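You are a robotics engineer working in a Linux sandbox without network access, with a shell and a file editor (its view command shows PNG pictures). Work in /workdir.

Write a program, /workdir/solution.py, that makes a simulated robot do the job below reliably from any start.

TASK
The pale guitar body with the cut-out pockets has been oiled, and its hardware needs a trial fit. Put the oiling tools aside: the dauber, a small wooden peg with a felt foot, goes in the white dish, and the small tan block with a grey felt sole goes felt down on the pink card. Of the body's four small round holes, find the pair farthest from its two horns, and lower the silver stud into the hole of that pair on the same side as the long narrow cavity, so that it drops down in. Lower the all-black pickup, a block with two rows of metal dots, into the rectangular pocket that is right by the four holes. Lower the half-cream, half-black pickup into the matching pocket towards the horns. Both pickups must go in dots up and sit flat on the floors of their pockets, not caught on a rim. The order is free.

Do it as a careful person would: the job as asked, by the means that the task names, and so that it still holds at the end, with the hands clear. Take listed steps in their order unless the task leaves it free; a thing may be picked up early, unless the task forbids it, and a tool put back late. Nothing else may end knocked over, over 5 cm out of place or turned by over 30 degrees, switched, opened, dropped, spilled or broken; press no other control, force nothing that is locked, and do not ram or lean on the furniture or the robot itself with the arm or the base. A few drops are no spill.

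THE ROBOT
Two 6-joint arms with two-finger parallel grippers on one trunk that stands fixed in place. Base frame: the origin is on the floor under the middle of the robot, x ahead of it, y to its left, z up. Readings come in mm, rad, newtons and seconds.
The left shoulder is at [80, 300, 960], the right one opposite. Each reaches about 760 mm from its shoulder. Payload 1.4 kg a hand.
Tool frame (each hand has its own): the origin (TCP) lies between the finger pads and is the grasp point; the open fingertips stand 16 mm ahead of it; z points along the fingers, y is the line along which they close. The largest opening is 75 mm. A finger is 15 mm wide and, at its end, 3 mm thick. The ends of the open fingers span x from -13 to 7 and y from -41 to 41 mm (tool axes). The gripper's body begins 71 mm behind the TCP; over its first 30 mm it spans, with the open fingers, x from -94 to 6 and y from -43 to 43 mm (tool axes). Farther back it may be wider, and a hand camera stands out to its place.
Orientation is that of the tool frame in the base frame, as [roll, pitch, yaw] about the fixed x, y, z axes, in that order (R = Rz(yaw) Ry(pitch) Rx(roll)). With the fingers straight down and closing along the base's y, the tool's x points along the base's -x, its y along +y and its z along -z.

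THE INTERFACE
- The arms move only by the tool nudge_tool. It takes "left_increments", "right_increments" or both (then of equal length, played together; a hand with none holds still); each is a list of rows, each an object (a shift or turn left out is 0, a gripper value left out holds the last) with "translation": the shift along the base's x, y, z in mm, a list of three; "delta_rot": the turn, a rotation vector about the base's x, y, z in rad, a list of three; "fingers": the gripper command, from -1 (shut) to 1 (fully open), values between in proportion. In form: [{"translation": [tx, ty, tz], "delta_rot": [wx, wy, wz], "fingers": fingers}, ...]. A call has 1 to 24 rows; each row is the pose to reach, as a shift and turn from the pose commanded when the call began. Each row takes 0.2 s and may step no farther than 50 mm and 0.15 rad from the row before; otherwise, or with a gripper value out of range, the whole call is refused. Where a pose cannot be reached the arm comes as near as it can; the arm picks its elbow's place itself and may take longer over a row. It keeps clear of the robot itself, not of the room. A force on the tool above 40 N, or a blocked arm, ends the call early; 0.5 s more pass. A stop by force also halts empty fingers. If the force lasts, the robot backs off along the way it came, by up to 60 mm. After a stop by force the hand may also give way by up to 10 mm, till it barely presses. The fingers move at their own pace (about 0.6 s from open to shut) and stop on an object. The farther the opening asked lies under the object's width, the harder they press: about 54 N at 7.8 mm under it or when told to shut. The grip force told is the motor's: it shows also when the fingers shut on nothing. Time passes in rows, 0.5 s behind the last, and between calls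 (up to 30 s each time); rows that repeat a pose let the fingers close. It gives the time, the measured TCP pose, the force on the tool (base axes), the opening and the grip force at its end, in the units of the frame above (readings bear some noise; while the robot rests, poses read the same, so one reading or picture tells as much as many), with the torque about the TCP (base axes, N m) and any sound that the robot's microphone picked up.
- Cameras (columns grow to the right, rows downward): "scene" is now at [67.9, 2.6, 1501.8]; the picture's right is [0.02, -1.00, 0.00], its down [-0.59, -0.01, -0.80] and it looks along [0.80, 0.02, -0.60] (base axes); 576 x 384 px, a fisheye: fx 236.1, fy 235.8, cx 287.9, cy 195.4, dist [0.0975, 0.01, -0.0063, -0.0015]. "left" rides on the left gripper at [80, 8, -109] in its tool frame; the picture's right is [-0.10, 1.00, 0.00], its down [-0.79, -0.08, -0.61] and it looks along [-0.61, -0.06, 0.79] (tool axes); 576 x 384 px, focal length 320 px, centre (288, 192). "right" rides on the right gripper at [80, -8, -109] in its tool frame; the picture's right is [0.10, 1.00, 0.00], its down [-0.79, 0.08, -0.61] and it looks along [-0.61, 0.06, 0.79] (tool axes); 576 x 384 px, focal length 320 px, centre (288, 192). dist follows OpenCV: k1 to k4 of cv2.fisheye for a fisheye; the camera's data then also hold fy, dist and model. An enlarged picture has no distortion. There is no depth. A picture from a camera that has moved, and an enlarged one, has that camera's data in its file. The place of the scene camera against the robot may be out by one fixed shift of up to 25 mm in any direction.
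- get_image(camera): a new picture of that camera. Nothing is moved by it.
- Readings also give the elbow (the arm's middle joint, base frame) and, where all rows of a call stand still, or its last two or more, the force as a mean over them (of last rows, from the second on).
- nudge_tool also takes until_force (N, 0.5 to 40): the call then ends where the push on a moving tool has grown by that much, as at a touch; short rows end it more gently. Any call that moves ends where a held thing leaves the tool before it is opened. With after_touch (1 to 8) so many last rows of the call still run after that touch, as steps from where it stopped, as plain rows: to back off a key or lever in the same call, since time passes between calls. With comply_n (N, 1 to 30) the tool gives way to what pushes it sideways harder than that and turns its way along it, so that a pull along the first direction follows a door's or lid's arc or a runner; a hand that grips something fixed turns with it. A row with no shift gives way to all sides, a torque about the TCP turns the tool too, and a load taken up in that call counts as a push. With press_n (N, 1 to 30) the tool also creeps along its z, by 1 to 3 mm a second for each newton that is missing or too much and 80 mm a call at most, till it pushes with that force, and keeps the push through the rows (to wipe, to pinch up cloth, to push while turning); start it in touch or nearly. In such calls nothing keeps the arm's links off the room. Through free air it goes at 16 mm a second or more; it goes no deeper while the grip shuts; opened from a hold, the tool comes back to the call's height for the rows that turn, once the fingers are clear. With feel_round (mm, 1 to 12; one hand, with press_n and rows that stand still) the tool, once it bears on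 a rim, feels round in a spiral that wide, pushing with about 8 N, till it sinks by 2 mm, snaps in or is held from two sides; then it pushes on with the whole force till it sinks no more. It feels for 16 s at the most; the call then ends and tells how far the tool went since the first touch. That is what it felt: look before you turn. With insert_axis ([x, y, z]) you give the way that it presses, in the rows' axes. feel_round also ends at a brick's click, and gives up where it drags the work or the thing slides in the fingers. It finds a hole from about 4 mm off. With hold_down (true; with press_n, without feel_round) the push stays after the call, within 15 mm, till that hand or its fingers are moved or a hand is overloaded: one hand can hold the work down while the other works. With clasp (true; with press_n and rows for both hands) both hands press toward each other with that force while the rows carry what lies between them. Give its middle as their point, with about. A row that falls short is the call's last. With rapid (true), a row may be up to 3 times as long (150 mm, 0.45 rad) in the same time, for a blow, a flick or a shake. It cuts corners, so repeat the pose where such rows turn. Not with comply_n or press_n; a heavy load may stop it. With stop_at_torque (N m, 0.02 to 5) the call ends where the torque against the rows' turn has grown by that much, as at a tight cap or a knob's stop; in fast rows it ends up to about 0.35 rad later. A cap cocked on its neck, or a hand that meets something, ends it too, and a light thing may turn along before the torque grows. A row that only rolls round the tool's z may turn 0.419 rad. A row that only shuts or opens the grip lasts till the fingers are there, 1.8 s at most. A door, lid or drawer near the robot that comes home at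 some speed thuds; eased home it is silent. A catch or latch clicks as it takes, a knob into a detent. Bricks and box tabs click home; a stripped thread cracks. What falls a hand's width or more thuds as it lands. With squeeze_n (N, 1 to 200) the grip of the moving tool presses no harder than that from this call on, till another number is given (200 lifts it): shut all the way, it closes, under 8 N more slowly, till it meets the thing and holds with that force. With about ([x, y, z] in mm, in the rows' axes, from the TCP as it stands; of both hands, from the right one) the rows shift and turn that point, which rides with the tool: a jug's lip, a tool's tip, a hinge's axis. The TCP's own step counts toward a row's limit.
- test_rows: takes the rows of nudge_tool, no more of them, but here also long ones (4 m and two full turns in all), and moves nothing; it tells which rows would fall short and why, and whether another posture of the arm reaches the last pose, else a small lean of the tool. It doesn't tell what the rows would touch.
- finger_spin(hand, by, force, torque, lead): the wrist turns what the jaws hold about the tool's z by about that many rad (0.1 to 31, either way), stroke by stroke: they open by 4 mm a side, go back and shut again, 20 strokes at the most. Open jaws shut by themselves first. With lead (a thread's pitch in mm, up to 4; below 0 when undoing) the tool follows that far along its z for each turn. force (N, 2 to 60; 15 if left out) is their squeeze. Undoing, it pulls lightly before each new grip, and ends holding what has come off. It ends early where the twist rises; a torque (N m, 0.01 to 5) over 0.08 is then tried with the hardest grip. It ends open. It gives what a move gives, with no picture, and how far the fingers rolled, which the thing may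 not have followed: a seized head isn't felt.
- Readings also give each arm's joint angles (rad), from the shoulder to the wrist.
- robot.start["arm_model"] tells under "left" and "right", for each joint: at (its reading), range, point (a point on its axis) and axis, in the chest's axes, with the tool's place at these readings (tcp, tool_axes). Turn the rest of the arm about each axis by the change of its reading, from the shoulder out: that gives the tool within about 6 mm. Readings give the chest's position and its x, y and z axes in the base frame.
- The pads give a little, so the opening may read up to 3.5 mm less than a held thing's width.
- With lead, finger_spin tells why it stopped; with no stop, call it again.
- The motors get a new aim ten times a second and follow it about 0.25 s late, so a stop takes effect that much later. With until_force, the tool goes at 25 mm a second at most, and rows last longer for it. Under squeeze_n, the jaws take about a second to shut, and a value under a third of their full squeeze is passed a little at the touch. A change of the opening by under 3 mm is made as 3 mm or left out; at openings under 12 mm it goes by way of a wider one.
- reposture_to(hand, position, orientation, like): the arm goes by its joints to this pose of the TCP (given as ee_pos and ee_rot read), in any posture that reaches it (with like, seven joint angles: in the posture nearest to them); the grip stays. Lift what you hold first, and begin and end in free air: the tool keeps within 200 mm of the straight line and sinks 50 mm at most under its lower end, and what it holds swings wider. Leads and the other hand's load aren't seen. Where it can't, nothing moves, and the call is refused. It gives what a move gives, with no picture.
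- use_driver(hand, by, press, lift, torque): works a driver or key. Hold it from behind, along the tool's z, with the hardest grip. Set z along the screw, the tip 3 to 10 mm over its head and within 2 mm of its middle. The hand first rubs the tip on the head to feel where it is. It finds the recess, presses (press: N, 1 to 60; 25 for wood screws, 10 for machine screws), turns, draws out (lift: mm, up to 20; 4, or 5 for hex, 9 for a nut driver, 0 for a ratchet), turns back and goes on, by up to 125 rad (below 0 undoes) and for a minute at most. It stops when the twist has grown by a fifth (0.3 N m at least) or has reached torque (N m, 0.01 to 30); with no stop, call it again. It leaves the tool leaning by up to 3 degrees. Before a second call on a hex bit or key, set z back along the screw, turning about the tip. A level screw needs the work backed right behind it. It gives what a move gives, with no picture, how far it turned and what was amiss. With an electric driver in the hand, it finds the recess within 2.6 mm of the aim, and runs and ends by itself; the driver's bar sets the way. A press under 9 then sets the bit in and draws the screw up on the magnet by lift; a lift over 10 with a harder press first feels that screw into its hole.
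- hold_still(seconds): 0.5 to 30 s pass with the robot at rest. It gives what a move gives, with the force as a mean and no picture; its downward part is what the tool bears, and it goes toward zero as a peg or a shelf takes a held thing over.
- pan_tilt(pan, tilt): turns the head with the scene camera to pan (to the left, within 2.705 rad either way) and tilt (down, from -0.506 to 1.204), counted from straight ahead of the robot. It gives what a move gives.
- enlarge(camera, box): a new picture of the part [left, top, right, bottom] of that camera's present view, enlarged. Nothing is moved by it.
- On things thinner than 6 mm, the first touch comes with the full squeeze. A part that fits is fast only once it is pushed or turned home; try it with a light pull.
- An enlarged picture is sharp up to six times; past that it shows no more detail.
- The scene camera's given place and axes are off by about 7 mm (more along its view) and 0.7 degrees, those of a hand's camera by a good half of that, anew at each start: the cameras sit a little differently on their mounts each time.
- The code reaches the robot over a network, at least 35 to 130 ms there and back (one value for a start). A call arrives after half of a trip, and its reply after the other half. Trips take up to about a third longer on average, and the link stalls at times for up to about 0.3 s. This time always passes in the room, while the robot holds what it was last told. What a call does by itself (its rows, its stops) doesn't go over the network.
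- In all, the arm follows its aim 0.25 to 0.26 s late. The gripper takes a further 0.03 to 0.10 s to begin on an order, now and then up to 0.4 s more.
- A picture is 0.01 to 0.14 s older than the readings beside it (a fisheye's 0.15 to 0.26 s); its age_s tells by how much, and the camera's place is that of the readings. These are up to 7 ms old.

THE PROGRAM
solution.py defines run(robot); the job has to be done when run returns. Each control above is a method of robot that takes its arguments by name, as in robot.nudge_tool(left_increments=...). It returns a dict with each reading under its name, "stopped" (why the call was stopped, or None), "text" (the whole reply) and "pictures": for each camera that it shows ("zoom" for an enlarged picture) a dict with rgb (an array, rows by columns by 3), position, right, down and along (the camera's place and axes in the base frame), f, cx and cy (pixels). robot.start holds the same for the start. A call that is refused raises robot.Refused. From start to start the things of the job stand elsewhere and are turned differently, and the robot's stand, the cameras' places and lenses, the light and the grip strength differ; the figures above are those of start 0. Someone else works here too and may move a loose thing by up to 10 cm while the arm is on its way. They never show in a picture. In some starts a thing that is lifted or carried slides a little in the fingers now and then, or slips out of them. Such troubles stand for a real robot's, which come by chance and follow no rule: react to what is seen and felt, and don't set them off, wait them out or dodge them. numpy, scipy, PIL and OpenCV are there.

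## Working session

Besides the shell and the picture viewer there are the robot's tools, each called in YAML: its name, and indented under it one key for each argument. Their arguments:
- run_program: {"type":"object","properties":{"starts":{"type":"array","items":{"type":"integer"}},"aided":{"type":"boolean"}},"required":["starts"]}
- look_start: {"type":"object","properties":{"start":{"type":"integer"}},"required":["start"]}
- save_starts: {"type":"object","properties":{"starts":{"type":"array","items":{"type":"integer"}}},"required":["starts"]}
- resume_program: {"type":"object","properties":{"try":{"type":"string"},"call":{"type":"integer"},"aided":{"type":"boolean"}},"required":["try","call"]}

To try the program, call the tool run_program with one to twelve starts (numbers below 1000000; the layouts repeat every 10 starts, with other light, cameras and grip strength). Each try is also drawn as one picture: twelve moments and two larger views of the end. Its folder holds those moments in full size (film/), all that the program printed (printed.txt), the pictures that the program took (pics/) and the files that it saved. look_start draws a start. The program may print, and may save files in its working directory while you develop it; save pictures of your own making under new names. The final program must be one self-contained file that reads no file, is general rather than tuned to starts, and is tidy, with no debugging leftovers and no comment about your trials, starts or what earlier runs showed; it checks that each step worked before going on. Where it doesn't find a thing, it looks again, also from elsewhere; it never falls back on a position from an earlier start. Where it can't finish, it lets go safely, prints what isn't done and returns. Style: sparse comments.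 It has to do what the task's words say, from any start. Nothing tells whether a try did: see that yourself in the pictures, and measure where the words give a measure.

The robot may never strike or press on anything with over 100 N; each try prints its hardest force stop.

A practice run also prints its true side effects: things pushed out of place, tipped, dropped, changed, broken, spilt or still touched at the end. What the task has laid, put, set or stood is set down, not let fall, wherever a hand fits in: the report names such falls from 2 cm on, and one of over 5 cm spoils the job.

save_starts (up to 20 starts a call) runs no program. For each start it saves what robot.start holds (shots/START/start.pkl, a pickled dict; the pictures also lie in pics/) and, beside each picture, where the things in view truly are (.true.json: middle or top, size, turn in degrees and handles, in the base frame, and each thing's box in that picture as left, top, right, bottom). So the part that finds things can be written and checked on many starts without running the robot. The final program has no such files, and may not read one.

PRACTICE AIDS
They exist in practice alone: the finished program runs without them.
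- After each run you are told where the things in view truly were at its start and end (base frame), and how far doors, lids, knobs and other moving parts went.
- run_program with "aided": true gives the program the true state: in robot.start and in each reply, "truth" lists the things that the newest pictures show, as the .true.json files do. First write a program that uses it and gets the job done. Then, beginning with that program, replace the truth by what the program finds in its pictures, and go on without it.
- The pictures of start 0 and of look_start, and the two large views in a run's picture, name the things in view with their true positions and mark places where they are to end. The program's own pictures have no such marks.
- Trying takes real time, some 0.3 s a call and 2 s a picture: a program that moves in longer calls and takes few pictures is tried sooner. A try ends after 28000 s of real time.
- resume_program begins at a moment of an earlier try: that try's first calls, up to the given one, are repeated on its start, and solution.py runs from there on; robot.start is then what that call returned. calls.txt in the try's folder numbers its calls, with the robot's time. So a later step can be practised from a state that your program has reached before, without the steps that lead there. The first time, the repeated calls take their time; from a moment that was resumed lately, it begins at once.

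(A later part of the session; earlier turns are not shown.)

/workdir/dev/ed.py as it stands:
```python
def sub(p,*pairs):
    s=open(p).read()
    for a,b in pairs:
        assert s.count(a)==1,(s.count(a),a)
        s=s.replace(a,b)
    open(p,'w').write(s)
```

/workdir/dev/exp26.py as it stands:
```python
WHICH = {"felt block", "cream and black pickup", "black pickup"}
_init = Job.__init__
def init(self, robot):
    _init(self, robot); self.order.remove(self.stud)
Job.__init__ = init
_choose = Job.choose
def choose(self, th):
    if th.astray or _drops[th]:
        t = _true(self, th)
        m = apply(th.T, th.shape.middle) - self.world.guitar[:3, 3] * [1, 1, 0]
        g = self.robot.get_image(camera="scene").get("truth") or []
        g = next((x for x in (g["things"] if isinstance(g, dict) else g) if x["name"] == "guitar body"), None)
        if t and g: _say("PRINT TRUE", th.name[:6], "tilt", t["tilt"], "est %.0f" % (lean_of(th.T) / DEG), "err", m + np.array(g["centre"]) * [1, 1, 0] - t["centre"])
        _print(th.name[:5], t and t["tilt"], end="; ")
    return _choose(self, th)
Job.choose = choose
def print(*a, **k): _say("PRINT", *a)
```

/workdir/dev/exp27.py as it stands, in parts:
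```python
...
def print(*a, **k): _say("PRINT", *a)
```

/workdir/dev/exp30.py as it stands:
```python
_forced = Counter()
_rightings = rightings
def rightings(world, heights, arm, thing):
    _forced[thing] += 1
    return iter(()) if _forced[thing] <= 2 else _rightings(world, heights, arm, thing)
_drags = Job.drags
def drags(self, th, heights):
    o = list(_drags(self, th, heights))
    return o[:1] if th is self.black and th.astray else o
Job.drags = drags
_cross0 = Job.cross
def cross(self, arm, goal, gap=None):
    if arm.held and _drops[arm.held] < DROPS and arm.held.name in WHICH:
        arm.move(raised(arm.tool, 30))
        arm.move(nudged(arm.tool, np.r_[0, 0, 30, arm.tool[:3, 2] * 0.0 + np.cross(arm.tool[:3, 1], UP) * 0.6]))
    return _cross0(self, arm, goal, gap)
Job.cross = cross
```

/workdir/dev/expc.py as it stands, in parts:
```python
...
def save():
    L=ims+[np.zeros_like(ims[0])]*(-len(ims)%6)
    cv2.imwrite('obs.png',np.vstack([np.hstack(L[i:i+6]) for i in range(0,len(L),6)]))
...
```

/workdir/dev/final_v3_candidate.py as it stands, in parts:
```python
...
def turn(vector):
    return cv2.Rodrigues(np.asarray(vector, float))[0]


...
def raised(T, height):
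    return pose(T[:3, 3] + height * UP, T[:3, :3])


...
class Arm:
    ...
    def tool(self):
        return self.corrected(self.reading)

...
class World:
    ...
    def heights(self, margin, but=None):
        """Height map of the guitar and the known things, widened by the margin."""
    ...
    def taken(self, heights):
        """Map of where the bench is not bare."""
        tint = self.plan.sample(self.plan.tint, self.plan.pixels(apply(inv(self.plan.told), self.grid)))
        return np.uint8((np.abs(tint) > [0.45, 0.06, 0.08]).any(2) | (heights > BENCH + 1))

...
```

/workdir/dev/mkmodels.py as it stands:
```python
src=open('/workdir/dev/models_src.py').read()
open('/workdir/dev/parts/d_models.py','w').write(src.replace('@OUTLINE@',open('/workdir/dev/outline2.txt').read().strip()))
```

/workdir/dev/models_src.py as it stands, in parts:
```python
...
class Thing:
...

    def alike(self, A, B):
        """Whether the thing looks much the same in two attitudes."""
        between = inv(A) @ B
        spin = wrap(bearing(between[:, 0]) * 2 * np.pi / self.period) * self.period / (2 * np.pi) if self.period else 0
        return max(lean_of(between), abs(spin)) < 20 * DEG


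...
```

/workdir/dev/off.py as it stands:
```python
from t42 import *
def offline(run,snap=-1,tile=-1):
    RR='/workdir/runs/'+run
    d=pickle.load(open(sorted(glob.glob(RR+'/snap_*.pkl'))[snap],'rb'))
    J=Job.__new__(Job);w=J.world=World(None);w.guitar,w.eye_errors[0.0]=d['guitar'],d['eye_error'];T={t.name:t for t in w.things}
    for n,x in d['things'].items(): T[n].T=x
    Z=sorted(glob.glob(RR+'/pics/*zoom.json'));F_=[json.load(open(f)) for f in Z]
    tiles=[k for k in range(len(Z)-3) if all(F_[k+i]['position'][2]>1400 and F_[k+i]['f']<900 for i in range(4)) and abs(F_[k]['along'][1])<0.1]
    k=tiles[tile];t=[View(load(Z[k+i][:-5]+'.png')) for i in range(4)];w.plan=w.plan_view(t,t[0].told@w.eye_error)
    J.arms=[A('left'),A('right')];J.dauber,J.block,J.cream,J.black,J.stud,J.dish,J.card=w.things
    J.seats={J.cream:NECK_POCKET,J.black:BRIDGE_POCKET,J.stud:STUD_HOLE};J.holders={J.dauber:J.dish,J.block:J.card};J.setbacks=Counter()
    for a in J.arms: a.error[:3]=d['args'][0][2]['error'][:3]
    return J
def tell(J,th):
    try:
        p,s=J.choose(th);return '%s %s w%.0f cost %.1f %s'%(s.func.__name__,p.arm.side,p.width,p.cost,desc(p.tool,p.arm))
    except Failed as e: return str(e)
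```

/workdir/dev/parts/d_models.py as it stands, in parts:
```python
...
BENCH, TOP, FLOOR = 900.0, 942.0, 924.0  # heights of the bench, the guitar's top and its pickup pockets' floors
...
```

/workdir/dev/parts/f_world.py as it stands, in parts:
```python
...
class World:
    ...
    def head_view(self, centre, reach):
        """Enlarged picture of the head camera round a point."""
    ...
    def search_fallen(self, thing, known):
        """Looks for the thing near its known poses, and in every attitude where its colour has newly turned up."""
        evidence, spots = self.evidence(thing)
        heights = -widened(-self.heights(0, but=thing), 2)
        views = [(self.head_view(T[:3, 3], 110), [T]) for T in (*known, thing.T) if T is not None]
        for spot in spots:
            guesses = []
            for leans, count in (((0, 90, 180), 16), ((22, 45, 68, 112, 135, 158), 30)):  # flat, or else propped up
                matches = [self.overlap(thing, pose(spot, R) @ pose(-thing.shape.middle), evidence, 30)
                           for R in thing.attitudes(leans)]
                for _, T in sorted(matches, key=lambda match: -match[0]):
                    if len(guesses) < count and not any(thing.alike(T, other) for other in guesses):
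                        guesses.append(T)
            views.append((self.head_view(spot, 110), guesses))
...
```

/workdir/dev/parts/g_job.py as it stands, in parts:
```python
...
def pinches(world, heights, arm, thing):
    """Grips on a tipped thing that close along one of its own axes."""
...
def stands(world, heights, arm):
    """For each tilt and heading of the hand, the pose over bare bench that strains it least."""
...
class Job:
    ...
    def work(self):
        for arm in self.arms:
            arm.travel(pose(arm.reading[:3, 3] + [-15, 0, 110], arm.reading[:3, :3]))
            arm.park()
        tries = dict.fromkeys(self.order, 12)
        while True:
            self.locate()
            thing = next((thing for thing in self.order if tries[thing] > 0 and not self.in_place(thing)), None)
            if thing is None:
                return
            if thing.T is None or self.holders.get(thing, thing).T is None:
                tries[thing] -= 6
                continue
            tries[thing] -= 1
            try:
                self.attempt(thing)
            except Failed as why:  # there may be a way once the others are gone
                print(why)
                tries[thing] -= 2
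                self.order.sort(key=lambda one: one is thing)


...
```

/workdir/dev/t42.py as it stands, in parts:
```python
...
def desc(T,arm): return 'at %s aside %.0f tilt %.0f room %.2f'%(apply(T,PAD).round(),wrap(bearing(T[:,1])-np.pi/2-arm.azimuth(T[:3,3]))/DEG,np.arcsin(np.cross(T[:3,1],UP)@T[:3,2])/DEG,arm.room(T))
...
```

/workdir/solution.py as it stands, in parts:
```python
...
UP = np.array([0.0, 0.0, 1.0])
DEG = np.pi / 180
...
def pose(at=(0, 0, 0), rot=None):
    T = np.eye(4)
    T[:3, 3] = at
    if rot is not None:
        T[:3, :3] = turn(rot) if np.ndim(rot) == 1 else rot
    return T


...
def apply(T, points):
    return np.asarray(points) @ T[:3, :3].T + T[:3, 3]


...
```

```bash
cd /workdir/dev; for s in 201 203; do echo == $s; grep -E "^PRINT|^choose|^take |CRASH|Traceback" ../runs/072_start$s/trace.txt | sed 's/  */ /g' | cut -c1-170 | uniq -c | sed 's/^ *1 //' ; done
```

```text
== 201
choose dauber ('right', '0.0 0.0', '[ -11.4 -107.1 27.3] head 13.1 tilt 30.0 roll 0.0', '[ -77. -360.3 19.8] head -17.4 tilt 30.0 roll 0.0', False)
take ok
choose felt block ('left', '0.0 0.1', '[-40.2 197.8 28.3] head -0.9 tilt 30.0 roll 0.0', '[-105.7 502.3 -11.7] head 47.0 tilt 30.0 roll 0.0', False)
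take ok
PRINT DROP
PRINT the felt block slipped out of the fingers
PRINT FALLEN felt b [-124.4 360.9 -9.3] yaw 106.2 lean 178.3 True 
choose felt block ('left', '0.4 0.0', '[-127.2 364.7 -13.7] head -58.8 tilt 30.0 roll 0.0', None, False)
take ok
PRINT DRAG [-5. 30. 0.] 
PRINT FALLEN felt b [-130.3 389.6 -9. ] yaw 122.0 lean 177.6 True 
choose felt block ('left', '0.8 0.0', '[-136.6 386. -16.2] head 32.0 tilt 55.0 roll 1.0', None, False)
take ok
PRINT LAY [-128.7 295.2 -15. ] head 77.6 tilt 30.0 roll 0.0 
PRINT FALLEN felt b [-127. 300.4 -21.6] yaw -11.6 lean 91.3 True 
choose felt block ('left', '0.1 0.0', '[-130.5 283.2 -15. ] head -101.6 tilt 25.0 roll -0.5', None, False)
take the fingers do not get round the felt block
PRINT the fingers do not get round the felt block
choose felt block ('left', '0.1 0.0', '[-129.1 284.1 -16.3] head -101.5 tilt 25.0 roll -1.0', None, False)
take the fingers do not get round the felt block
PRINT the fingers do not get round the felt block
PRINT FALLEN felt b [-127. 300.4 -21.5] yaw -11.6 lean 91.3 True 
choose felt block ('left', '0.1 0.0', '[-130.5 283.2 -14.9] head -101.6 tilt 25.0 roll -0.7', None, False)
take the fingers do not get round the felt block
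PRINT the fingers do not get round the felt block
choose felt block ('left', '0.1 0.0', '[-132.2 282.2 -12.4] head -101.8 tilt 25.0 roll -0.6', None, False)
take the fingers do not get round the felt block
PRINT the fingers do not get round the felt block
PRINT FALLEN felt b [-127.1 300.3 -21.6] yaw -11.6 lean 91.2 True 
choose felt block ('left', '0.1 0.0', '[-130.6 283.1 -15. ] head -101.6 tilt 25.0 roll -0.6', None, False)
take ok
PRINT LAY [-131.2 370.8 -17.7] head -66.7 tilt 50.0 roll -0.0 
PRINT FALLEN felt b [-131. 374.3 -42. ] yaw 23.1 lean 0.0 False 
choose felt block ('left', '0.1 0.4', '[-135.4 372.4 -13.7] head 23.1 tilt 30.0 roll 0.0', '[-106.1 509.1 -11.6] head -43.0 tilt 30.0 roll 0.0', False)
take ok
choose cream and black pickup ('right', '0.0 0.0', '[-116.2 -212.2 -17.1] head -0.6 tilt 30.0 roll 0.0', '[ -9. -97.2 18.8] head 0.4 tilt 30.0 roll 0.0', False)
take ok
PRINT DROP
PRINT the cream and black pickup slipped out of the fingers
PRINT FALLEN cream [ -73.9 -176.4 -42. ] yaw 64.5 lean 0.0 False 
choose cream and black pickup ('right', '0.7 0.3', '[ -76.1 -181.1 -17.6] head 64.5 tilt 35.0 roll 0.0', '[ -9.4 -97.2 18.4] head 0.4 tilt 35.0 roll 0.0', False)
take ok
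choose black pickup ('left', '0.1 0.3', '[ -1.2 387.6 -17.3] head -32.2 tilt 30.0 roll 0.0', '[-115. 149.3 24.8] head 19.5 tilt 30.0 roll 0.0', '[-110.5 150.9 0. ] yaw 19
take ok
PRINT DROP
PRINT the black pickup slipped out of the fingers
PRINT FALLEN black [ -3.4 405.9 -23.2] yaw 146.5 lean 178.9 True 
choose black pickup ('left', '0.0 0.0', '[ -8.4 406. -18. ] head -3.5 tilt 30.0 roll 0.0', None, False)
take ok
PRINT DRAG [0. 0. 0.] 
PRINT FALLEN black [ -4.7 405.7 -23. ] yaw 175.4 lean 178.7 True 
choose black pickup ('left', '0.9 0.0', '[-11.1 406.1 -18.8] head -4.6 tilt 50.0 roll -1.1', None, False)
take the black pickup is not where it was
PRINT the black pickup is not where it was
PRINT FALLEN black [ 54.2 380.7 -23. ] yaw -4.9 lean 178.3 True 
choose black pickup ('left', '0.9 0.0', '[ 47.8 381.1 -18.8] head -4.9 tilt 50.0 roll -1.7', None, False)
take ok
PRINT LAY [-128.8 361.7 -2.6] head -91.7 tilt 40.0 roll -0.0 
PRINT FALLEN black [-126.8 368.9 -8.9] yaw 29.3 lean 90.1 True 
choose black pickup ('left', '0.1 0.0', '[-126.5 379. -1.9] head 88.4 tilt 20.0 roll 0.2', None, False)
take ok
PRINT LAY [-130.8 323.1 -20.2] head -73.9 tilt 50.0 roll -0.0 
PRINT FALLEN black [-129.3 313.5 -42. ] yaw 106.6 lean 0.0 False 
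choose black pickup ('left', '0.8 0.3', '[-130.6 318.1 -17.2] head -73.4 tilt 30.0 roll -0.0', '[-115. 149.3 24.8] head 19.5 tilt 30.0 roll 0.0', '[-110.5 150.9 0. ] yaw 
take ok
choose black pickup ('right', '0.1 0.1', '[-115.2 149.8 23.9] head 19.6 tilt 40.0 roll 0.0', '[-11. 1.3 17.9] head 0.5 tilt 40.0 roll 0.0', False)
take ok
PRINT Everything is in place.
== 203
choose dauber ('right', '0.1 0.1', '[ -12.4 -107.7 25.9] head 18.9 tilt 45.0 roll -0.0', '[ 6.6 -325. 18.4] head -3.0 tilt 45.0 roll -0.0', False)
take ok
choose felt block ('left', '0.0 0.0', '[-40.6 197.9 28.1] head -0.9 tilt 32.5 roll -0.0', '[-130.8 374.6 -11.9] head 16.9 tilt 32.5 roll -0.0', False)
take ok
PRINT DROP
PRINT the felt block slipped out of the fingers
PRINT FALLEN felt b [-60. 325.2 -42. ] yaw 92.0 lean 0.0 False 
choose felt block ('left', '0.3 0.3', '[-64.8 325.1 -13.7] head 2.0 tilt 30.0 roll -0.0', '[-129.1 378.2 -11.7] head 12.9 tilt 30.0 roll 0.0', False)
take ok
choose cream and black pickup ('right', '0.2 0.3', '[-117.2 -211.9 -18.6] head -0.6 tilt 45.0 roll -0.0', '[-10.2 -97.2 17.4] head 0.4 tilt 45.0 roll -0.0', False)
take the cream and black pickup is not where it was
PRINT the cream and black pickup is not where it was
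choose cream and black pickup ('right', '0.5 0.5', '[-106.9 -303.5 -18.9] head 4.3 tilt 47.5 roll 0.0', '[-10.4 -97.2 17.1] head 0.4 tilt 47.5 roll 0.0', False)
take ok
PRINT DROP
PRINT the cream and black pickup slipped out of the fingers
PRINT FALLEN cream [ -13.4 -162.2 -12.1] yaw -7.8 lean 178.7 True 
PRINT the stud is not to be seen
choose cream and black pickup ('right', '0.3 0.0', '[ -18.7 -159.6 -8. ] head -22.8 tilt 42.5 roll -0.0', None, False)
take ok
PRINT DRAG [0. 0. 0.] 
PRINT FALLEN cream [ -10.7 -170.2 -12.2] yaw -23.4 lean 179.0 True 
PRINT FALLEN stud [ 14.2 -245. -37.7] yaw 96.2 lean 80.4 True 
choose cream and black pickup ('right', '1.1 0.0', '[ -13.2 -176.1 -12.6] head 66.6 tilt 55.0 roll -0.2', None, False)
take ok
PRINT LAY [-133.1 -261.2 -14.4] head -265.7 tilt 20.0 roll 0.0 
PRINT FALLEN cream [-134.4 -258.3 -24.8] yaw -175.8 lean 87.8 True 
choose cream and black pickup ('right', '0.2 0.0', '[-134. -266.6 -14.4] head -85.8 tilt 5.2 roll 1.3', None, False)
take ok
PRINT LAY [-141.9 -428.3 -21.5] head -17.6 tilt 50.0 roll -0.0 
PRINT FALLEN cream [-126.3 -434.7 -42. ] yaw 70.5 lean 0.0 False 
choose cream and black pickup ('right', '0.5 0.7', '[-130.9 -433.1 -17.2] head -19.5 tilt 30.0 roll -0.0', '[-152. -46.5 -17.2] head -11.0 tilt 30.0 roll -0.0', '[-147.3 
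take ok
choose cream and black pickup ('right', '1.1 0.9', '[-147.5 -53.4 -19.2] head 78.9 tilt 50.0 roll 0.0', '[-10.5 -97.2 16.9] head 0.4 tilt 50.0 roll -0.0', False)
take ok
choose black pickup ('left', '0.6 0.7', '[-36.9 409. -19.5] head 4.9 tilt 52.5 roll -0.0', '[-25.9 1.1 16.6] head 0.5 tilt 52.5 roll -0.0', False)
take ok
PRINT DROP
PRINT the black pickup slipped out of the fingers
PRINT FALLEN black [-106.1 357.6 -23.2] yaw 17.2 lean 89.2 True 
choose felt block ('left', '0.5 0.7', '[-152.4 377.8 -12.9] head 68.2 tilt 20.0 roll 0.0', '[-132. 376. -10.9] head 82.3 tilt 20.0 roll 0.0', False)
take ok
PRINT the left arm was stopped: stopped in row 1 (left hand): the force on the tool passed its limit at 40 N (the readings are from after the stop); the commanded pose is
PRINT FALLEN black False True 
PRINT the black pickup is not to be seen
PRINT FALLEN black [-84.3 304.4 -22.9] yaw 21.9 lean 178.5 True 
choose black pickup ('left', '0.0 0.0', '[-89.1 303.5 -17.4] head 6.9 tilt 30.0 roll -0.0', None, False)
take ok
PRINT DRAG [0. 0. 0.] 
PRINT FALLEN black False True 
PRINT the black pickup is not to be seen
PRINT FALLEN black [-83. 306.2 -23. ] yaw 6.9 lean 178.8 True 
PRINT Not in place: black pickup
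```

```bash
cd /workdir/runs/072_start201; n=$(grep -n "do not get round" trace.txt | head -1 | cut -d: -f1); sed -n "$((n-17)),$((n))p" trace.txt | sed 's/  */ /g' | cut -c1-200; echo; cd ../072_start203;  n=$(grep -n "passed its limit" trace.txt | head -1 | cut -d: -f1); sed -n "$((n-32)),$((n+6))p" trace.txt | sed 's/  */ /g' | cut -c1-200
```

```text
inspect black pickup #72 share 0.87 hits 244 moved(cam) [ 0. -0. 0.] [-0. -0.2 -0.2] [ 2.9 385. -42. ] yaw 147.8 lean 0.0
inspect stud #73 share 0.84 hits 68 moved(cam) [ 0. -0. 0.] [-0. 0. -0.] [ -21.5 -193.4 -42. ] yaw -0.5 lean 0.0
inspect white dish #74 share 0.91 hits 179 moved(cam) [ 0. -0. 0.] [-0. -0. 0.] [ -72.4 -361.7 -42.1] yaw -0.5 lean 0.0
inspect pink card #75 share 1.00 hits 275 moved(cam) [ 0. 0. -0.] [-0. 0. 0.] [-102.5 505.8 -42. ] yaw 137.0 lean 0.0
choose felt block ('left', '0.1 0.0', '[-130.5 283.2 -15. ] head -101.6 tilt 25.0 roll -0.5', None, False)
 send l 24 t 304.4 miss [ 1.5 -0.7 2.5] gap 75.0 F [-5.0, 1.5, -2.4] room 0.11 [-130. 382.8 88.5] head -62.1 tilt 16.3 roll 14.8 
 send l 9 t 306.8 miss [-0.5 -0.3 -1.1] gap 75.0 F [0.3, 0.3, 2.1] room 0.15 [-131.7 270.3 57.8] head -101.8 tilt 25.0 roll 6.9 
 send l 4 t 308.3 miss [0. 0.5 0.9] gap 75.0 F [-4.3, 2.6, -1.0] room -0.01 [-133. 269.9 41. ] head -102.0 tilt 25.4 roll 2.6 
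 guitar True #76 share 0.87 hits 41 moved(cam) [-0.6 -0.7 0.8] [-0. -0.1 -0.2] tool [-132. 269.6 41.4] head -102.1 tilt 25.4 roll 2.8
 thing felt block #77 share 0.82 hits 478 moved(cam) [ 0.2 -0.5 -0.3] [ 1. -0.3 0.6] [-126.7 300.9 -21.5] yaw -12.3 lean 92.4 True 
 send l 4 t 310.9 miss [ 0.4 0.2 -0.1] gap 75.0 F [-0.7, 0.3, 1.7] room 0.22 [-131.6 274.6 13.7] head -102.6 tilt 25.7 roll -0.0 
 send l 4 t 312.3 miss [-0. 0.4 -1.1] gap 75.0 F [0.7, -2.5, 0.5] room 0.24 [-131.5 277.7 7. ] head -102.5 tilt 26.1 roll -1.0 
 thing felt block #78 share 0.71 hits 427 moved(cam) [0.4 1. 0.4] [-0.5 0.2 -0. ] [-126.6 300.1 -21.4] yaw -12.2 lean 91.9 True 
 send l 4 t 314.4 miss [ 0.8 -0.3 3. ] gap 75.0 F [2.6, -3.1, 2.7] room 0.59 [-129.8 281.5 -7.9] head -102.0 tilt 25.5 roll 0.3 
 thing felt block #79 share 0.79 hits 484 moved(cam) [ 1.8 -0.5 7.2] [ 1.4 -0.8 -0.1] [-126.4 300. -22.3] yaw -12.2 lean 93.4 True 
 send l 4 t 317.6 miss [-0.1 -1.6 11.7] gap 75.0 F [-1.2, 0.7, 7.0] room 0.59 [-130.1 282.9 -1.1] head -101.9 tilt 26.1 roll 0.6 
 send l 4 t 319.1 miss [ 0.8 0.5 12.7] gap 74.8 F [-8.1, 5.0, 11.0] room 0.56 [-129.5 283.2 -0.1] head -102.0 tilt 27.0 roll 0.6 
take the fingers do not get round the felt block

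inspect black pickup #237 share 0.25 hits 82 moved(cam) [-5. 3.8 -3.7] [ 0. -1.4 -1.4] [-10.6 6.4 -18. ] yaw 2.5 lean 0.0
PRINT FALLEN black [-106.1 357.6 -23.2] yaw 17.2 lean 89.2 True 
inspect stud #238 share 0.91 hits 80 moved(cam) [ 0.1 -0. 0. ] [-0. -0. -0.] [ 13.8 -245.3 -37.7] yaw 96.2 lean 80.4
inspect white dish #239 share 0.92 hits 182 moved(cam) [0. 0. 0.] [-0. -0. 0.] [ 11.5 -326.5 -42.1] yaw -1.0 lean 0.0
inspect pink card #240 share 1.00 hits 227 moved(cam) [-0.7 4.4 -4.2] [-0. 4.5 4.6] [-131.5 379.8 -41.9] yaw 97.3 lean 0.0
choose felt block ('left', '0.5 0.7', '[-152.4 377.8 -12.9] head 68.2 tilt 20.0 roll 0.0', '[-132. 376. -10.9] head 82.3 tilt 20.0 roll 0.0', False)
 send l 20 t 774.7 miss [-1. -2.5 -0.1] gap 57.5 F [-1.9, 1.0, -0.5] room 0.82 [-157.9 366.9 42.1] head 68.2 tilt 19.7 roll 0.3 
 guitar False #241 share 0.00 hits 0 moved(cam) [0. 0. 0.] [0. 0. 0.] tool [-157.9 366.9 42.1] head 68.2 tilt 19.7 roll 0.3
 thing felt block #242 share 0.72 hits 216 moved(cam) [ 1.9 0.3 -3.8] [ 0.4 -0.3 1.3] [-152.9 380. -42. ] yaw 66.9 lean 0.0 True 
 send l 4 t 777.9 miss [-1.4 0.9 -1.1] gap 57.5 F [6.8, 0.7, 3.1] room 0.94 [-157.5 370.2 14.2] head 67.5 tilt 19.8 roll -0.0 
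 send l 4 t 779.3 miss [-0.5 1.1 0.8] gap 57.5 F [-0.8, -0.4, -0.1] room 0.95 [-156.9 373. 10.9] head 66.9 tilt 20.0 roll 0.0 
 thing felt block #243 share 0.74 hits 237 moved(cam) [ 1.1 2.1 -5.2] [ 0.1 0.5 -0.2] [-153.3 379.5 -42. ] yaw 67.4 lean 0.0 True 
 send l 4 t 782.0 miss [ 0.5 -0.2 -0.4] gap 57.5 F [-6.6, -0.8, -0.8] room 1.01 [-154.5 374.9 -9.4] head 67.2 tilt 20.1 roll -0.1 
 thing felt block #244 share 0.73 hits 239 moved(cam) [ 0. -1. 0.] [0.1 0. 0.1] [-153.3 379.3 -42. ] yaw 67.4 lean 0.0 True 
 send l 4 t 783.8 miss [-0. 0.2 0.2] gap 57.5 F [0.9, -0.8, 1.5] room 1.00 [-154.7 375.9 -11.9] head 67.5 tilt 20.0 roll -0.1 
 send l 2 t 785.0 miss [-1. 0.4 -1.4] gap 39.1 F [1.2, -0.9, 2.3] room 1.00 [-155.7 376.3 -13.2] head 67.7 tilt 19.9 roll 0.0 
take ok
 send l 4 t 786.6 miss [ 0.3 -0.3 1.6] gap 39.1 F [-6.7, -0.3, -4.0] room 0.70 [-155.5 376. 60.5] head 67.7 tilt 19.8 roll 0.3 
 send l 4 t 788.1 miss [-0.2 -3. -1.5] gap 39.1 F [-11.7, 0.8, -5.5] room 0.44 [-133. 371.6 57.3] head 82.0 tilt 20.5 roll -1.9 
 send l 4 t 789.5 miss [-0. 1. 12.8] gap 39.1 F [-3.9, -0.6, 5.6] room 0.71 [-132.4 372.5 20.9] head 82.4 tilt 20.4 roll -1.4 
 held #245 share 0.73 hits 163 moved(cam) [-0.5 -0.2 0.9] [ 2.2 -0.8 -0.1] [-130.9 377.4 -9.2] yaw 82.6 lean 1.0 pad in thing [-1. 0.3 24.1] 
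 guitar False #246 share 0.00 hits 0 moved(cam) [0. 0. 0.] [0. 0. 0.] tool [-132.4 372.5 20.9] head 82.4 tilt 20.4 roll -1.4
LOOK felt b along -2.22 across -1.12 over 30.73 rot [ 0.2 -1. 0.4] elev 41 slide [-1. -0.3 0.4 -0.5 0. -0.1]
 thing pink card #247 share 1.00 hits 96 moved(cam) [-0.1 -1.9 3.9] [-0. 0.3 0. ] [-130.8 381.8 -41.9] yaw 97.6 lean 0.0 True 
 send l 4 t 792.0 miss [-0.1 -2.3 8.4] gap 39.1 F [-4.1, 0.1, 8.2] room 0.73 [-131.8 372.5 22.8] head 81.6 tilt 19.6 roll -1.8 
 send l 4 t 793.4 miss [ 2.2 3.7 13.8] gap 39.1 F [-7.1, 1.0, 10.5] room 0.73 [-129.4 380.7 8.7] head 82.5 tilt 20.8 roll -1.7 
 send l 4 t 794.9 miss [4. 8.7 3.5] gap 39.1 F [-1.6, 1.3, 15.5] room 0.73 [-127.6 385.7 -1.6] head 82.5 tilt 22.1 roll -1.3 
 send l 4 t 796.3 miss [3.8 7.9 9.4] gap 39.1 F [-0.1, 1.6, 18.2] room 0.73 [-128.1 387.1 -2.3] head 82.6 tilt 22.6 roll -1.5 
 send l 4 t 797.7 miss [3.3 9. 8.4] gap 39.1 F [-0.4, 2.6, 21.3] room 0.74 [-128.3 386. -3.3] head 82.2 tilt 22.5 roll -1.6 
 send l 4 t 799.1 miss [3.5 7.6 6.7] gap 39.1 F [-5.7, 2.1, 22.5] room 0.75 [-128.1 384.6 -4.9] head 81.7 tilt 22.4 roll -1.2 
 send l 4 t 800.5 miss [ 1.1 -9.1 -7.8] gap 39.1 F [-4.6, 1.0, 19.5] room 0.74 [-130.9 368.1 -18.9] head 80.7 tilt 19.1 roll 0.2 
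set_down ok
 send l 2 t 801.3 miss [-1.4 -1.1 -3.6] gap 51.1 F [1.0, 0.6, 1.5] room 0.73 [-132.1 364.9 -22.4] head 80.9 tilt 17.9 roll 0.4 stopped in row 1 (left hand): the force on the tool passed its limit at 4
put the left arm was stopped: stopped in row 1 (left hand): the force on the tool passed its limit at 40 N (the readings are from after the stop); the commanded pose is now the measured one
PRINT the left arm was stopped: stopped in row 1 (left hand): the force on the tool passed its limit at 40 N (the readings are from after the stop); the commanded pose is now the measured one
 send l 5 t 804.6 miss [-1.7 -2.4 -6.2] gap 51.1 F [-8.4, -0.5, -3.6] room 0.47 [-134. 363.3 51.4] head 81.1 tilt 17.9 roll -1.2 
 send l 4 t 806.0 miss [ 2.3 -0.9 -0.7] gap 51.1 F [-11.6, -0.7, -5.3] room 0.39 [-130.2 363.4 55.6] head 80.7 tilt 18.0 roll -1.5 
 send l 4 t 807.4 miss [ 3.7 -1.3 -2.9] gap 51.1 F [10.8, -0.3, 4.6] room 0.75 [-151.5 371.7 54.6] head 66.9 tilt 19.7 roll -0.7 
 send l 4 t 808.8 miss [-0.3 -0.3 2.7] gap 51.1 F [6.3, 0.4, 2.7] room 0.98 [-155.8 374.6 8.8] head 67.0 tilt 20.2 roll -0.7 
```

```bash
cd /workdir/runs/072_start201; python3 -c "
from PIL import Image
import glob
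fs=[glob.glob('fit_%03d_*'%k)[0] for k in (77,78,79)]
ims=[Image.open(f).convert('RGB') for f in fs]
W=sum(i.width for i in ims); m=Image.new('RGB',(W,ims[0].height))
x=0
for i in ims: m.paste(i,(x,0)); x+=i.width
m.save('/workdir/m.png')"
```

```text
(no output)
```

View /workdir/m.png

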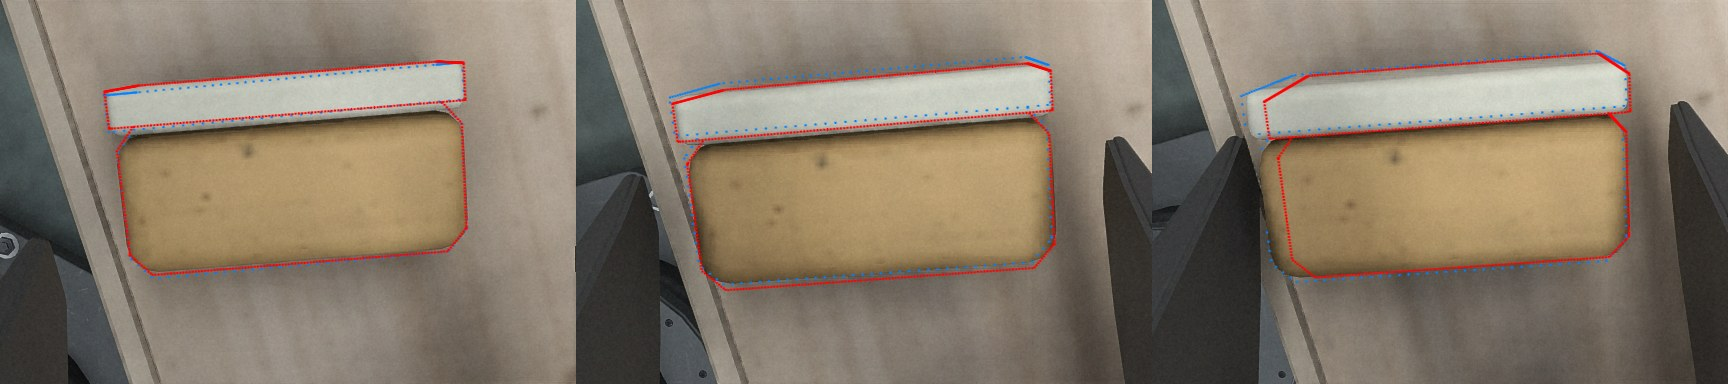

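```bash
cd /workdir/dev; python3 - <<'EOF'
from ed import sub
sub('parts/f_world.py',
('''        views = [(self.head_view(T[:3, 3], 110), [T]) for T in (*known, thing.T) if T is not None]
''','''        views = [(self.head_view(T[:3, 3], 110), [thing.swivelled(T, yaw * DEG) for yaw in range(-45, 46, 15)])
                 for T in known]
        views += [(self.head_view(thing.T[:3, 3], 110), [thing.T])] if thing.T is not None else []
'''))
sub('models_src.py',
('''    def alike(self, A, B):
''','''    def swivelled(self, T, angle):
        middle = apply(T, self.shape.middle)
        return pose(middle, angle * UP) @ pose(-middle) @ T

    def alike(self, A, B):
'''))
sub('parts/g_job.py',
('''                tries[thing] -= 6
                continue
            tries[thing] -= 1
''','''                tries[thing] -= 4
                continue
            tries[thing] -= 1
            self.order.sort(key=lambda one: one is not thing)  # if it falls, it may lie in the way of the others
'''))
EOF
./build.sh final; awk 'length>120' ../solution.py; sed -n '/def drags/,/def cross/p' parts/g_job.py; cat parts/*.py tracer.py drop.py exp26.py exp30.py > ../solution.py
```

```text
    def drags(self, thing, heights):
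        """Ways to draw a thing over the bench, pinched at any angle, to where it can be taken squarely."""
        world, points = self.world, apply(thing.T, thing.shape.points)
        base = min(points[:, 2].max() - thing.shape.points[:, 2].max(), points[:, 2].min())
        T = pose([*points.mean(0)[:2], base], bearing(thing.T[:, 0]) * UP)  # as if it stood upright
        kinds = [(a, np.ptp(points @ T[:3, :3] @ turn(a * UP)[:, 1]), 0) for a in np.arange(0, 180, 15) * DEG]
        picks = [grip._replace(cost=grip.cost + rise / 5) for rise in (0, 5.5) for grip in
                 self.wary(thing, grips(world, heights, self.arms, thing, raised(T, rise), kinds=kinds)).values()]
        yield 2 * cheapest(picks).cost + 4, cheapest(picks), np.zeros(3)  # the pinch alone turns it square to the hand
        front = apply(world.guitar, GUITAR_EDGES[0])[:, 0].min()  # the bench is sure to reach that far
        for course, length in itertools.product(np.arange(80, 281, 20) * DEG, (30, 60, 90)):
            way = np.linspace(0, length, 10)[1:, None, None] * turn(course * UP)[:, 0]
            if heights[world.cell(points + way)].max() <= BENCH and (points + way)[..., 0].min() > front:
                pinch = cheapest(one for one in picks if one.arm.room(pose(way[-1, 0]) @ one.tool) > 0.1
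                                 and world.clearance(heights, apply(one.tool, one.arm.body(75)) + way) > 2)
                after = cheapest(grips(world, heights, self.arms, thing, pose(way[-1, 0]) @ T).values())
                yield pinch.cost + after.cost + length / 300, pinch, way[-1, 0]

    def wary(self, thing, found):
        """The grips, with those of a kind that has failed made dearer."""
        return {key: grip._replace(cost=grip.cost + 0.3 * self.setbacks[thing, grip.arm, grip.width])
                for key, grip in found.items()}

    def choose(self, thing):
        """The grip for taking the thing, and what to do with it then."""
        world = self.world
        heights = world.heights(2, but=thing)
        if self.started(thing):  # held by its head's rim, it goes all the way with the fingers clear of the wood
            pick = cheapest(grips(world, heights, self.arms, thing, raised(thing.T, 6.2)).values())
            if pick.arm is None:
                raise Failed("no arm can push the stud down")
            return pick, partial(self.press_home, pick.arm)
        if thing.astray and lean_of(thing.T) > 8 * DEG:
            options = [(cost + 0.5 * self.setbacks[thing, arm, pick.width], pick, place)
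                       for arm in self.arms for cost, pick, place in rightings(world, heights, arm, thing)]
            cost, pick, place = min(options, key=lambda option: option[0], default=(np.inf, None, None))
            if cost < np.inf:
                return pick, partial(self.lay, pick.arm, place)
            cost, pinch, shift = min(self.drags(thing, heights), key=lambda option: option[0])
            if cost == np.inf:
                raise Failed(f"no arm can right the {thing.name}")
            return pinch, partial(self.drag, pinch.arm, shift)
        picks = self.wary(thing, grips(world, heights, self.arms, thing, thing.T))
        if thing in (self.cream, self.black) and cheapest(picks.values()).cost > 2:
            cost, pinch, shift = min(self.drags(thing, heights), key=lambda option: option[0])
            if cost < cheapest(picks.values()).cost:
                return pinch, partial(self.drag, pinch.arm, shift)
        goal = self.release_pose(thing, self.goal(thing))
        eased = heights - 4 * (thing in self.seats)
        options = []
        for degrees in (0, 15, -15, 30, -30, 45, -45, 60, -60, 75, -75, 90) if thing is self.block else (0,):
            turned = goal @ pose(rot=degrees * DEG * UP)
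            places = self.wary(thing, grips(world, eased, self.arms, thing, turned, lambda width: width + 8))
            cost, pick, place = pairing(picks, places)
            options.append((cost + abs(degrees) / 60, pick, place, None))
        for bearable, offsets in ((1.5, np.r_[-130:171:20]), (8, np.r_[-400:-190:40, 240:450:40])):
            if min(option[0] for option in options) > bearable:
                options += [(cost + 1, *rest) for cost, *rest in self.relays(thing, heights, picks, places, offsets)]
        cost, pick, place, spot = min(options, key=lambda option: option[0])
        if pick is None or cost == np.inf:
            raise Failed(f"no arm can bring the {thing.name} to its place")
        return pick, partial(self.put, place, spot)

    def cross(self, arm, goal, gap=None):
```

run_program:
  starts: [203,207]
  aided: true

```text
start 203: the program ran to its end; ended at 1519 s after 1098 calls; force stops 0; side effects: none; picture: runs/073_start203/film.png
truly, at the start (base frame, mm): bridge stud middle [600.0, -200.0, 918.0], turned -90.0 degrees; lower tailpiece hole top [572.0, 78.0, 916.0], turned -15.0 degrees; felt oil dauber middle [614.0, -113.0, 943.0], turned -90.0 degrees; white oil dish middle [636.0, -332.0, 918.0], turned 49.0 degrees; felt waxing block middle [580.0, 190.0, 958.0], turned -90.0 degrees; build card middle [488.0, 367.0, 901.0], turned -72.0 degrees; bridge pickup pocket top [613.0, -5.0, 924.0], turned -90.0 degrees; cream striped pickup middle [510.0, -220.0, 910.0], turned -90.0 degrees; neck pickup pocket top [614.0, -103.0, 924.0], turned -90.0 degrees; hardware drawer middle [650.0, -360.0, 740.0], slid to 0.0 (shut 0.0, open 360.0); tool drawer middle [650.0, 420.0, 740.0], slid to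 0.0 (shut 0.0, open 360.0); guitar body middle [619.0, -6.0, 921.0], turned -90.0 degrees; drilled stud holder middle [755.0, -350.0, 911.0], turned -108.0 degrees; clamp drawer middle [650.0, 30.0, 740.0], slid to 0.0 (shut 0.0, open 360.0)
truly, at the end (base frame, mm): lower tailpiece hole top [571.0, 80.0, 916.0], turned -16.0 degrees; felt oil dauber middle [638.0, -331.0, 936.0], turned -112.0 degrees; white oil dish middle [636.0, -332.0, 918.0], turned 49.0 degrees; felt waxing block middle [488.0, 365.0, 918.0], turned -57.0 degrees; build card middle [488.0, 367.0, 901.0], turned -72.0 degrees; black pickup middle [588.0, 305.0, 910.0], turned 2.0 degrees; bridge pickup pocket top [612.0, -4.0, 924.0], turned -90.0 degrees; cream striped pickup middle [615.0, -104.0, 934.0], turned 91.0 degrees; neck pickup pocket top [612.0, -102.0, 924.0], turned -90.0 degrees
truly, parts that move: hardware drawer slides from 0 (shut) to 360 (open) mm: 0 at the start, 0 to 0 on the way, 0 at the end; tool drawer slides from 0 (shut) to 360 (open) mm: 0 at the start, 0 to 0 on the way, 0 at the end; clamp drawer slides from 0 (shut) to 360 (open) mm: 0 at the start, 0 to 0 on the way, 0 at the end; maple board middle fret slides from 0 (shut) to 2 (open) mm: 0 at the start, 0 to 0 on the way, 0 at the end; rosewood board middle fret slides from 0 (shut) to 2 (open) mm: 0 at the start, 0 to 0 on the way, 0 at the end; bench scale tare button slides from 0 (shut) to 2 (open) mm: -0 at the start, -0 to -0 on the way, -0 at the end
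felt  90; felt  90; felt  90; felt  0; cream 90; cream 90; cream 90; cream 90; cream 0; black 180; black 180; black 180; black 180; black 180; black 180; black 180; black 180; black 180; black 180; black 180;

start 207: the program ran to its end; ended at 447 s after 364 calls; force stops 0; side effects: none; picture: runs/073_start207/film.png
truly, at the start (base frame, mm): bridge stud middle [550.0, -250.0, 918.0], turned -90.0 degrees; lower tailpiece hole top [522.0, 28.0, 916.0], turned -15.0 degrees; felt oil dauber middle [564.0, -163.0, 943.0], turned -90.0 degrees; white oil dish middle [497.0, -395.0, 918.0], turned -118.0 degrees; felt waxing block middle [530.0, 140.0, 958.0], turned -90.0 degrees; build card middle [482.0, 449.0, 901.0], turned 67.0 degrees; black pickup middle [612.0, 243.0, 910.0], turned 103.0 degrees; bridge pickup pocket top [563.0, -55.0, 924.0], turned -90.0 degrees; cream striped pickup middle [460.0, -270.0, 910.0], turned -90.0 degrees; neck pickup pocket top [564.0, -153.0, 924.0], turned -90.0 degrees; tool drawer middle [600.0, 370.0, 740.0], slid to 0.0 (shut 0.0, open 360.0); hardware drawer middle [600.0, -410.0, 740.0], slid to 0.0 (shut 0.0, open 360.0); guitar body middle [569.0, -56.0, 921.0], turned -90.0 degrees; drilled stud holder middle [705.0, -400.0, 911.0], turned -108.0 degrees; clamp drawer middle [600.0, -20.0, 740.0], slid to 0.0 (shut 0.0, open 360.0)
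truly, at the end (base frame, mm): lower tailpiece hole top [522.0, 28.0, 916.0], turned -15.0 degrees; felt oil dauber middle [500.0, -397.0, 936.0], turned -118.0 degrees; white oil dish middle [497.0, -395.0, 918.0], turned -118.0 degrees; felt waxing block middle [484.0, 448.0, 918.0], turned -112.0 degrees; build card middle [482.0, 449.0, 901.0], turned 67.0 degrees; black pickup middle [563.0, -56.0, 934.0], turned 91.0 degrees; bridge pickup pocket top [563.0, -55.0, 924.0], turned -90.0 degrees; cream striped pickup middle [566.0, -154.0, 934.0], turned -89.0 degrees; neck pickup pocket top [564.0, -153.0, 924.0], turned -90.0 degrees
truly, parts that move: tool drawer slides from 0 (shut) to 360 (open) mm: 0 at the start, 0 to 0 on the way, 0 at the end; hardware drawer slides from 0 (shut) to 360 (open) mm: 0 at the start, 0 to 0 on the way, 0 at the end; clamp drawer slides from 0 (shut) to 360 (open) mm: 0 at the start, 0 to 0 on the way, 0 at the end; maple board middle fret slides from 0 (shut) to 2 (open) mm: 0 at the start, 0 to 0 on the way, 0 at the end
felt  0; cream 0; black 0;
```

```bash
cd /workdir/dev; grep -E "^PRINT|^choose|^take |CRASH|Traceback" ../runs/073_start203/trace.txt | sed 's/  */ /g' | cut -c1-150 | uniq -c | sed 's/^ *1 //' | tail -62
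```

```text
PRINT LAY [-130.2 -290.7 -14.1] head 66.7 tilt 10.0 roll 0.0 
PRINT FALLEN cream [-120.2 -289.1 -24.6] yaw 66.6 lean 91.1 True 
choose cream and black pickup ('right', '0.0 0.0', '[-131.1 -284.4 -18.1] head -23.4 tilt 10.0 roll -0.1', None, False)
take ok
PRINT LAY [-132.5 -383.7 -18.2] head -11.0 tilt 10.0 roll 0.0 
PRINT FALLEN cream [-119.4 -386.6 -24.7] yaw 78.2 lean 90.4 True 
choose cream and black pickup ('right', '0.5 0.0', '[-134.3 -383.5 -17.9] head -11.8 tilt 45.0 roll -0.2', None, False)
take ok
PRINT LAY [-129.2 -287.2 -19.6] head -268.3 tilt 20.0 roll -0.0 
PRINT FALLEN cream [-128.6 -296.5 -42. ] yaw -178.7 lean 0.0 False 
choose cream and black pickup ('right', '0.5 0.5', '[-134.8 -296.6 -18.9] head 1.3 tilt 47.5 roll 0.0', '[-10.4 -97.2 17.1] head 0.4 tilt 47.5 roll 0.
take ok
choose black pickup ('left', '0.6 0.7', '[-39.6 408. -19.5] head 5.4 tilt 52.5 roll 0.0', '[-25.9 1.1 16.6] head 0.5 tilt 52.5 roll 0.0', False)
take ok
PRINT DROP
PRINT the black pickup slipped out of the fingers
PRINT FALLEN black [-28.9 355.4 -23.1] yaw 73.2 lean 179.0 True 
choose black pickup ('left', '0.2 0.0', '[-32.7 352.1 -17.8] head 43.2 tilt 30.0 roll -0.0', None, False)
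take ok
PRINT DRAG [0. 0. 0.] 
PRINT FALLEN black [-28.2 359. -23.1] yaw 41.8 lean 178.6 True 
choose black pickup ('left', '0.7 0.0', '[-31.8 363.1 -17.5] head -48.2 tilt 35.0 roll 0.1', None, False)
take ok
PRINT LAY [-56.7 429.9 -17.5] head 14.8 tilt 35.0 roll 0.0 
PRINT FALLEN black [-49.7 433.8 -23.2] yaw 105.0 lean 178.8 True 
choose black pickup ('left', '0.6 0.0', '[-54. 432.6 -16.7] head 15.0 tilt 25.0 roll 0.1', None, False)
take ok
PRINT LAY [-32.9 311. -16.7] head 1.3 tilt 25.0 roll 0.0 
PRINT FALLEN black [-27.3 312.2 -23.2] yaw 91.6 lean 179.0 True 
choose black pickup ('left', '0.6 0.0', '[-31.8 312.1 -16.7] head 1.6 tilt 25.0 roll -0.2', None, False)
take ok
PRINT LAY [-55.8 430.1 -16.8] head 14.8 tilt 25.0 roll 0.0 
PRINT FALLEN black [-50.1 432.6 -23.2] yaw 104.9 lean 178.8 True 
choose black pickup ('left', '0.6 0.0', '[-54.5 431.4 -16.7] head 14.9 tilt 25.0 roll 0.1', None, False)
take ok
PRINT LAY [-32.9 311. -16.7] head 1.3 tilt 25.0 roll 0.0 
PRINT FALLEN black [-25.5 313.5 -23.1] yaw 90.2 lean 178.7 True 
choose black pickup ('left', '0.6 0.0', '[-30. 313.4 -16.6] head 0.2 tilt 25.0 roll -0.2', None, False)
take ok
PRINT LAY [-55.8 430.1 -16.7] head 14.8 tilt 25.0 roll -0.0 
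PRINT FALLEN black [-48.1 433.5 -23.3] yaw 105.0 lean 178.8 True 
choose black pickup ('left', '0.6 0.0', '[-52.4 432.3 -16.7] head 15.0 tilt 25.0 roll 0.0', None, False)
take ok
PRINT LAY [-32.9 311. -16.7] head 1.3 tilt 25.0 roll 0.0 
PRINT FALLEN black [-26.9 312.6 -23.3] yaw 91.8 lean 179.2 True 
choose black pickup ('left', '0.6 0.0', '[-31.3 312.4 -16.8] head 1.8 tilt 25.0 roll -0.1', None, False)
take ok
PRINT LAY [-55.8 430.1 -16.8] head 14.8 tilt 25.0 roll -0.0 
PRINT FALLEN black [-50. 434.6 -23.2] yaw 105.5 lean 178.8 True 
choose black pickup ('left', '0.6 0.0', '[-54.3 433.4 -16.7] head 15.5 tilt 25.0 roll 0.1', None, False)
take ok
PRINT LAY [-32.9 311. -16.7] head 1.3 tilt 25.0 roll 0.0 
PRINT FALLEN black [-25. 311.8 -23.3] yaw 91.5 lean 179.1 True 
choose black pickup ('left', '0.6 0.0', '[-29.4 311.7 -16.8] head 1.5 tilt 25.0 roll -0.2', None, False)
take ok
PRINT LAY [-55.8 430.1 -16.8] head 14.8 tilt 25.0 roll -0.0 
PRINT FALLEN black [-51.5 432.4 -23.2] yaw 105.0 lean 178.8 True 
choose black pickup ('left', '0.6 0.0', '[-55.8 431.3 -16.7] head 15.0 tilt 25.0 roll 0.0', None, False)
take ok
PRINT LAY [-32.9 311. -16.7] head 1.3 tilt 25.0 roll 0.0 
PRINT FALLEN black [-27.4 311.2 -23.2] yaw 91.5 lean 179.0 True 
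PRINT Not in place: black pickup
```

```bash
cd /workdir/dev; cat > t57.py <<'EOF'
from off import *
J=offline('073_start203');w=J.world;th=J.black
def rest(th,T,level=BENCH): return raised(T,level-apply(T,th.shape.points)[:,2].min())
arm=J.arms[0];H=w.heights(2,but=th)
print(w.guitar[:3,3],arm.error[:3])
t0=time.time();S=list(stands(w,H,arm));print(len(S),time.time()-t0)
for s in S:
    tl=np.arcsin(np.cross(s[:3,1],UP)@s[:3,2])/DEG
    if tl<-14: print(desc(s,arm))
for at,yaw in (((-27,312),91),((-50,433),105),((-27,312),0)):
    th.T=rest(th,w.guitar@pose((*at,0),turn(yaw*DEG*UP)@turn([np.pi,0,0])));th.astray=True
    P=list(pinches(w,H,arm,th));print(at,yaw,len(P),sorted({(round(p.width),round(np.arcsin(np.cross(p.tool[:3,1],UP)@p.tool[:3,2])/DEG)) for p in P}))
    print(tell(J,th))
im=np.uint8(np.clip((H-890)*4,0,255));im=cv2.cvtColor(im,cv2.COLOR_GRAY2BGR);im[...,2]=np.maximum(im[...,2],w.taken(H)*140)
cv2.imwrite('/workdir/m.png',cv2.resize(im[::-1,::-1],None,fx=1.5,fy=1.5))
EOF
python3 t57.py
```

```text
[614.95   5.17 942.  ] [ 6.5   9.43 -0.7 ]
33 0.3889615535736084
(-27, 312) 91 15 [(66, 20), (66, 25), (66, 30), (66, 35), (66, 40), (66, 45), (66, 50), (66, 55)]
lay left w66 cost 0.6 at [586. 317. 919.] aside -0 tilt 25 room 0.53
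(-50, 433) 105 15 [(66, 20), (66, 25), (66, 30), (66, 35), (66, 40), (66, 45), (66, 50), (66, 55)]
lay left w66 cost 0.6 at [562. 438. 919.] aside 0 tilt 25 room 0.60
(-27, 312) 0 15 [(34, 20), (34, 25), (34, 30), (34, 35), (34, 40), (34, 45), (34, 50), (34, 55)]
lay left w34 cost 0.6 at [586. 317. 919.] aside -1 tilt 25 room 0.53
```

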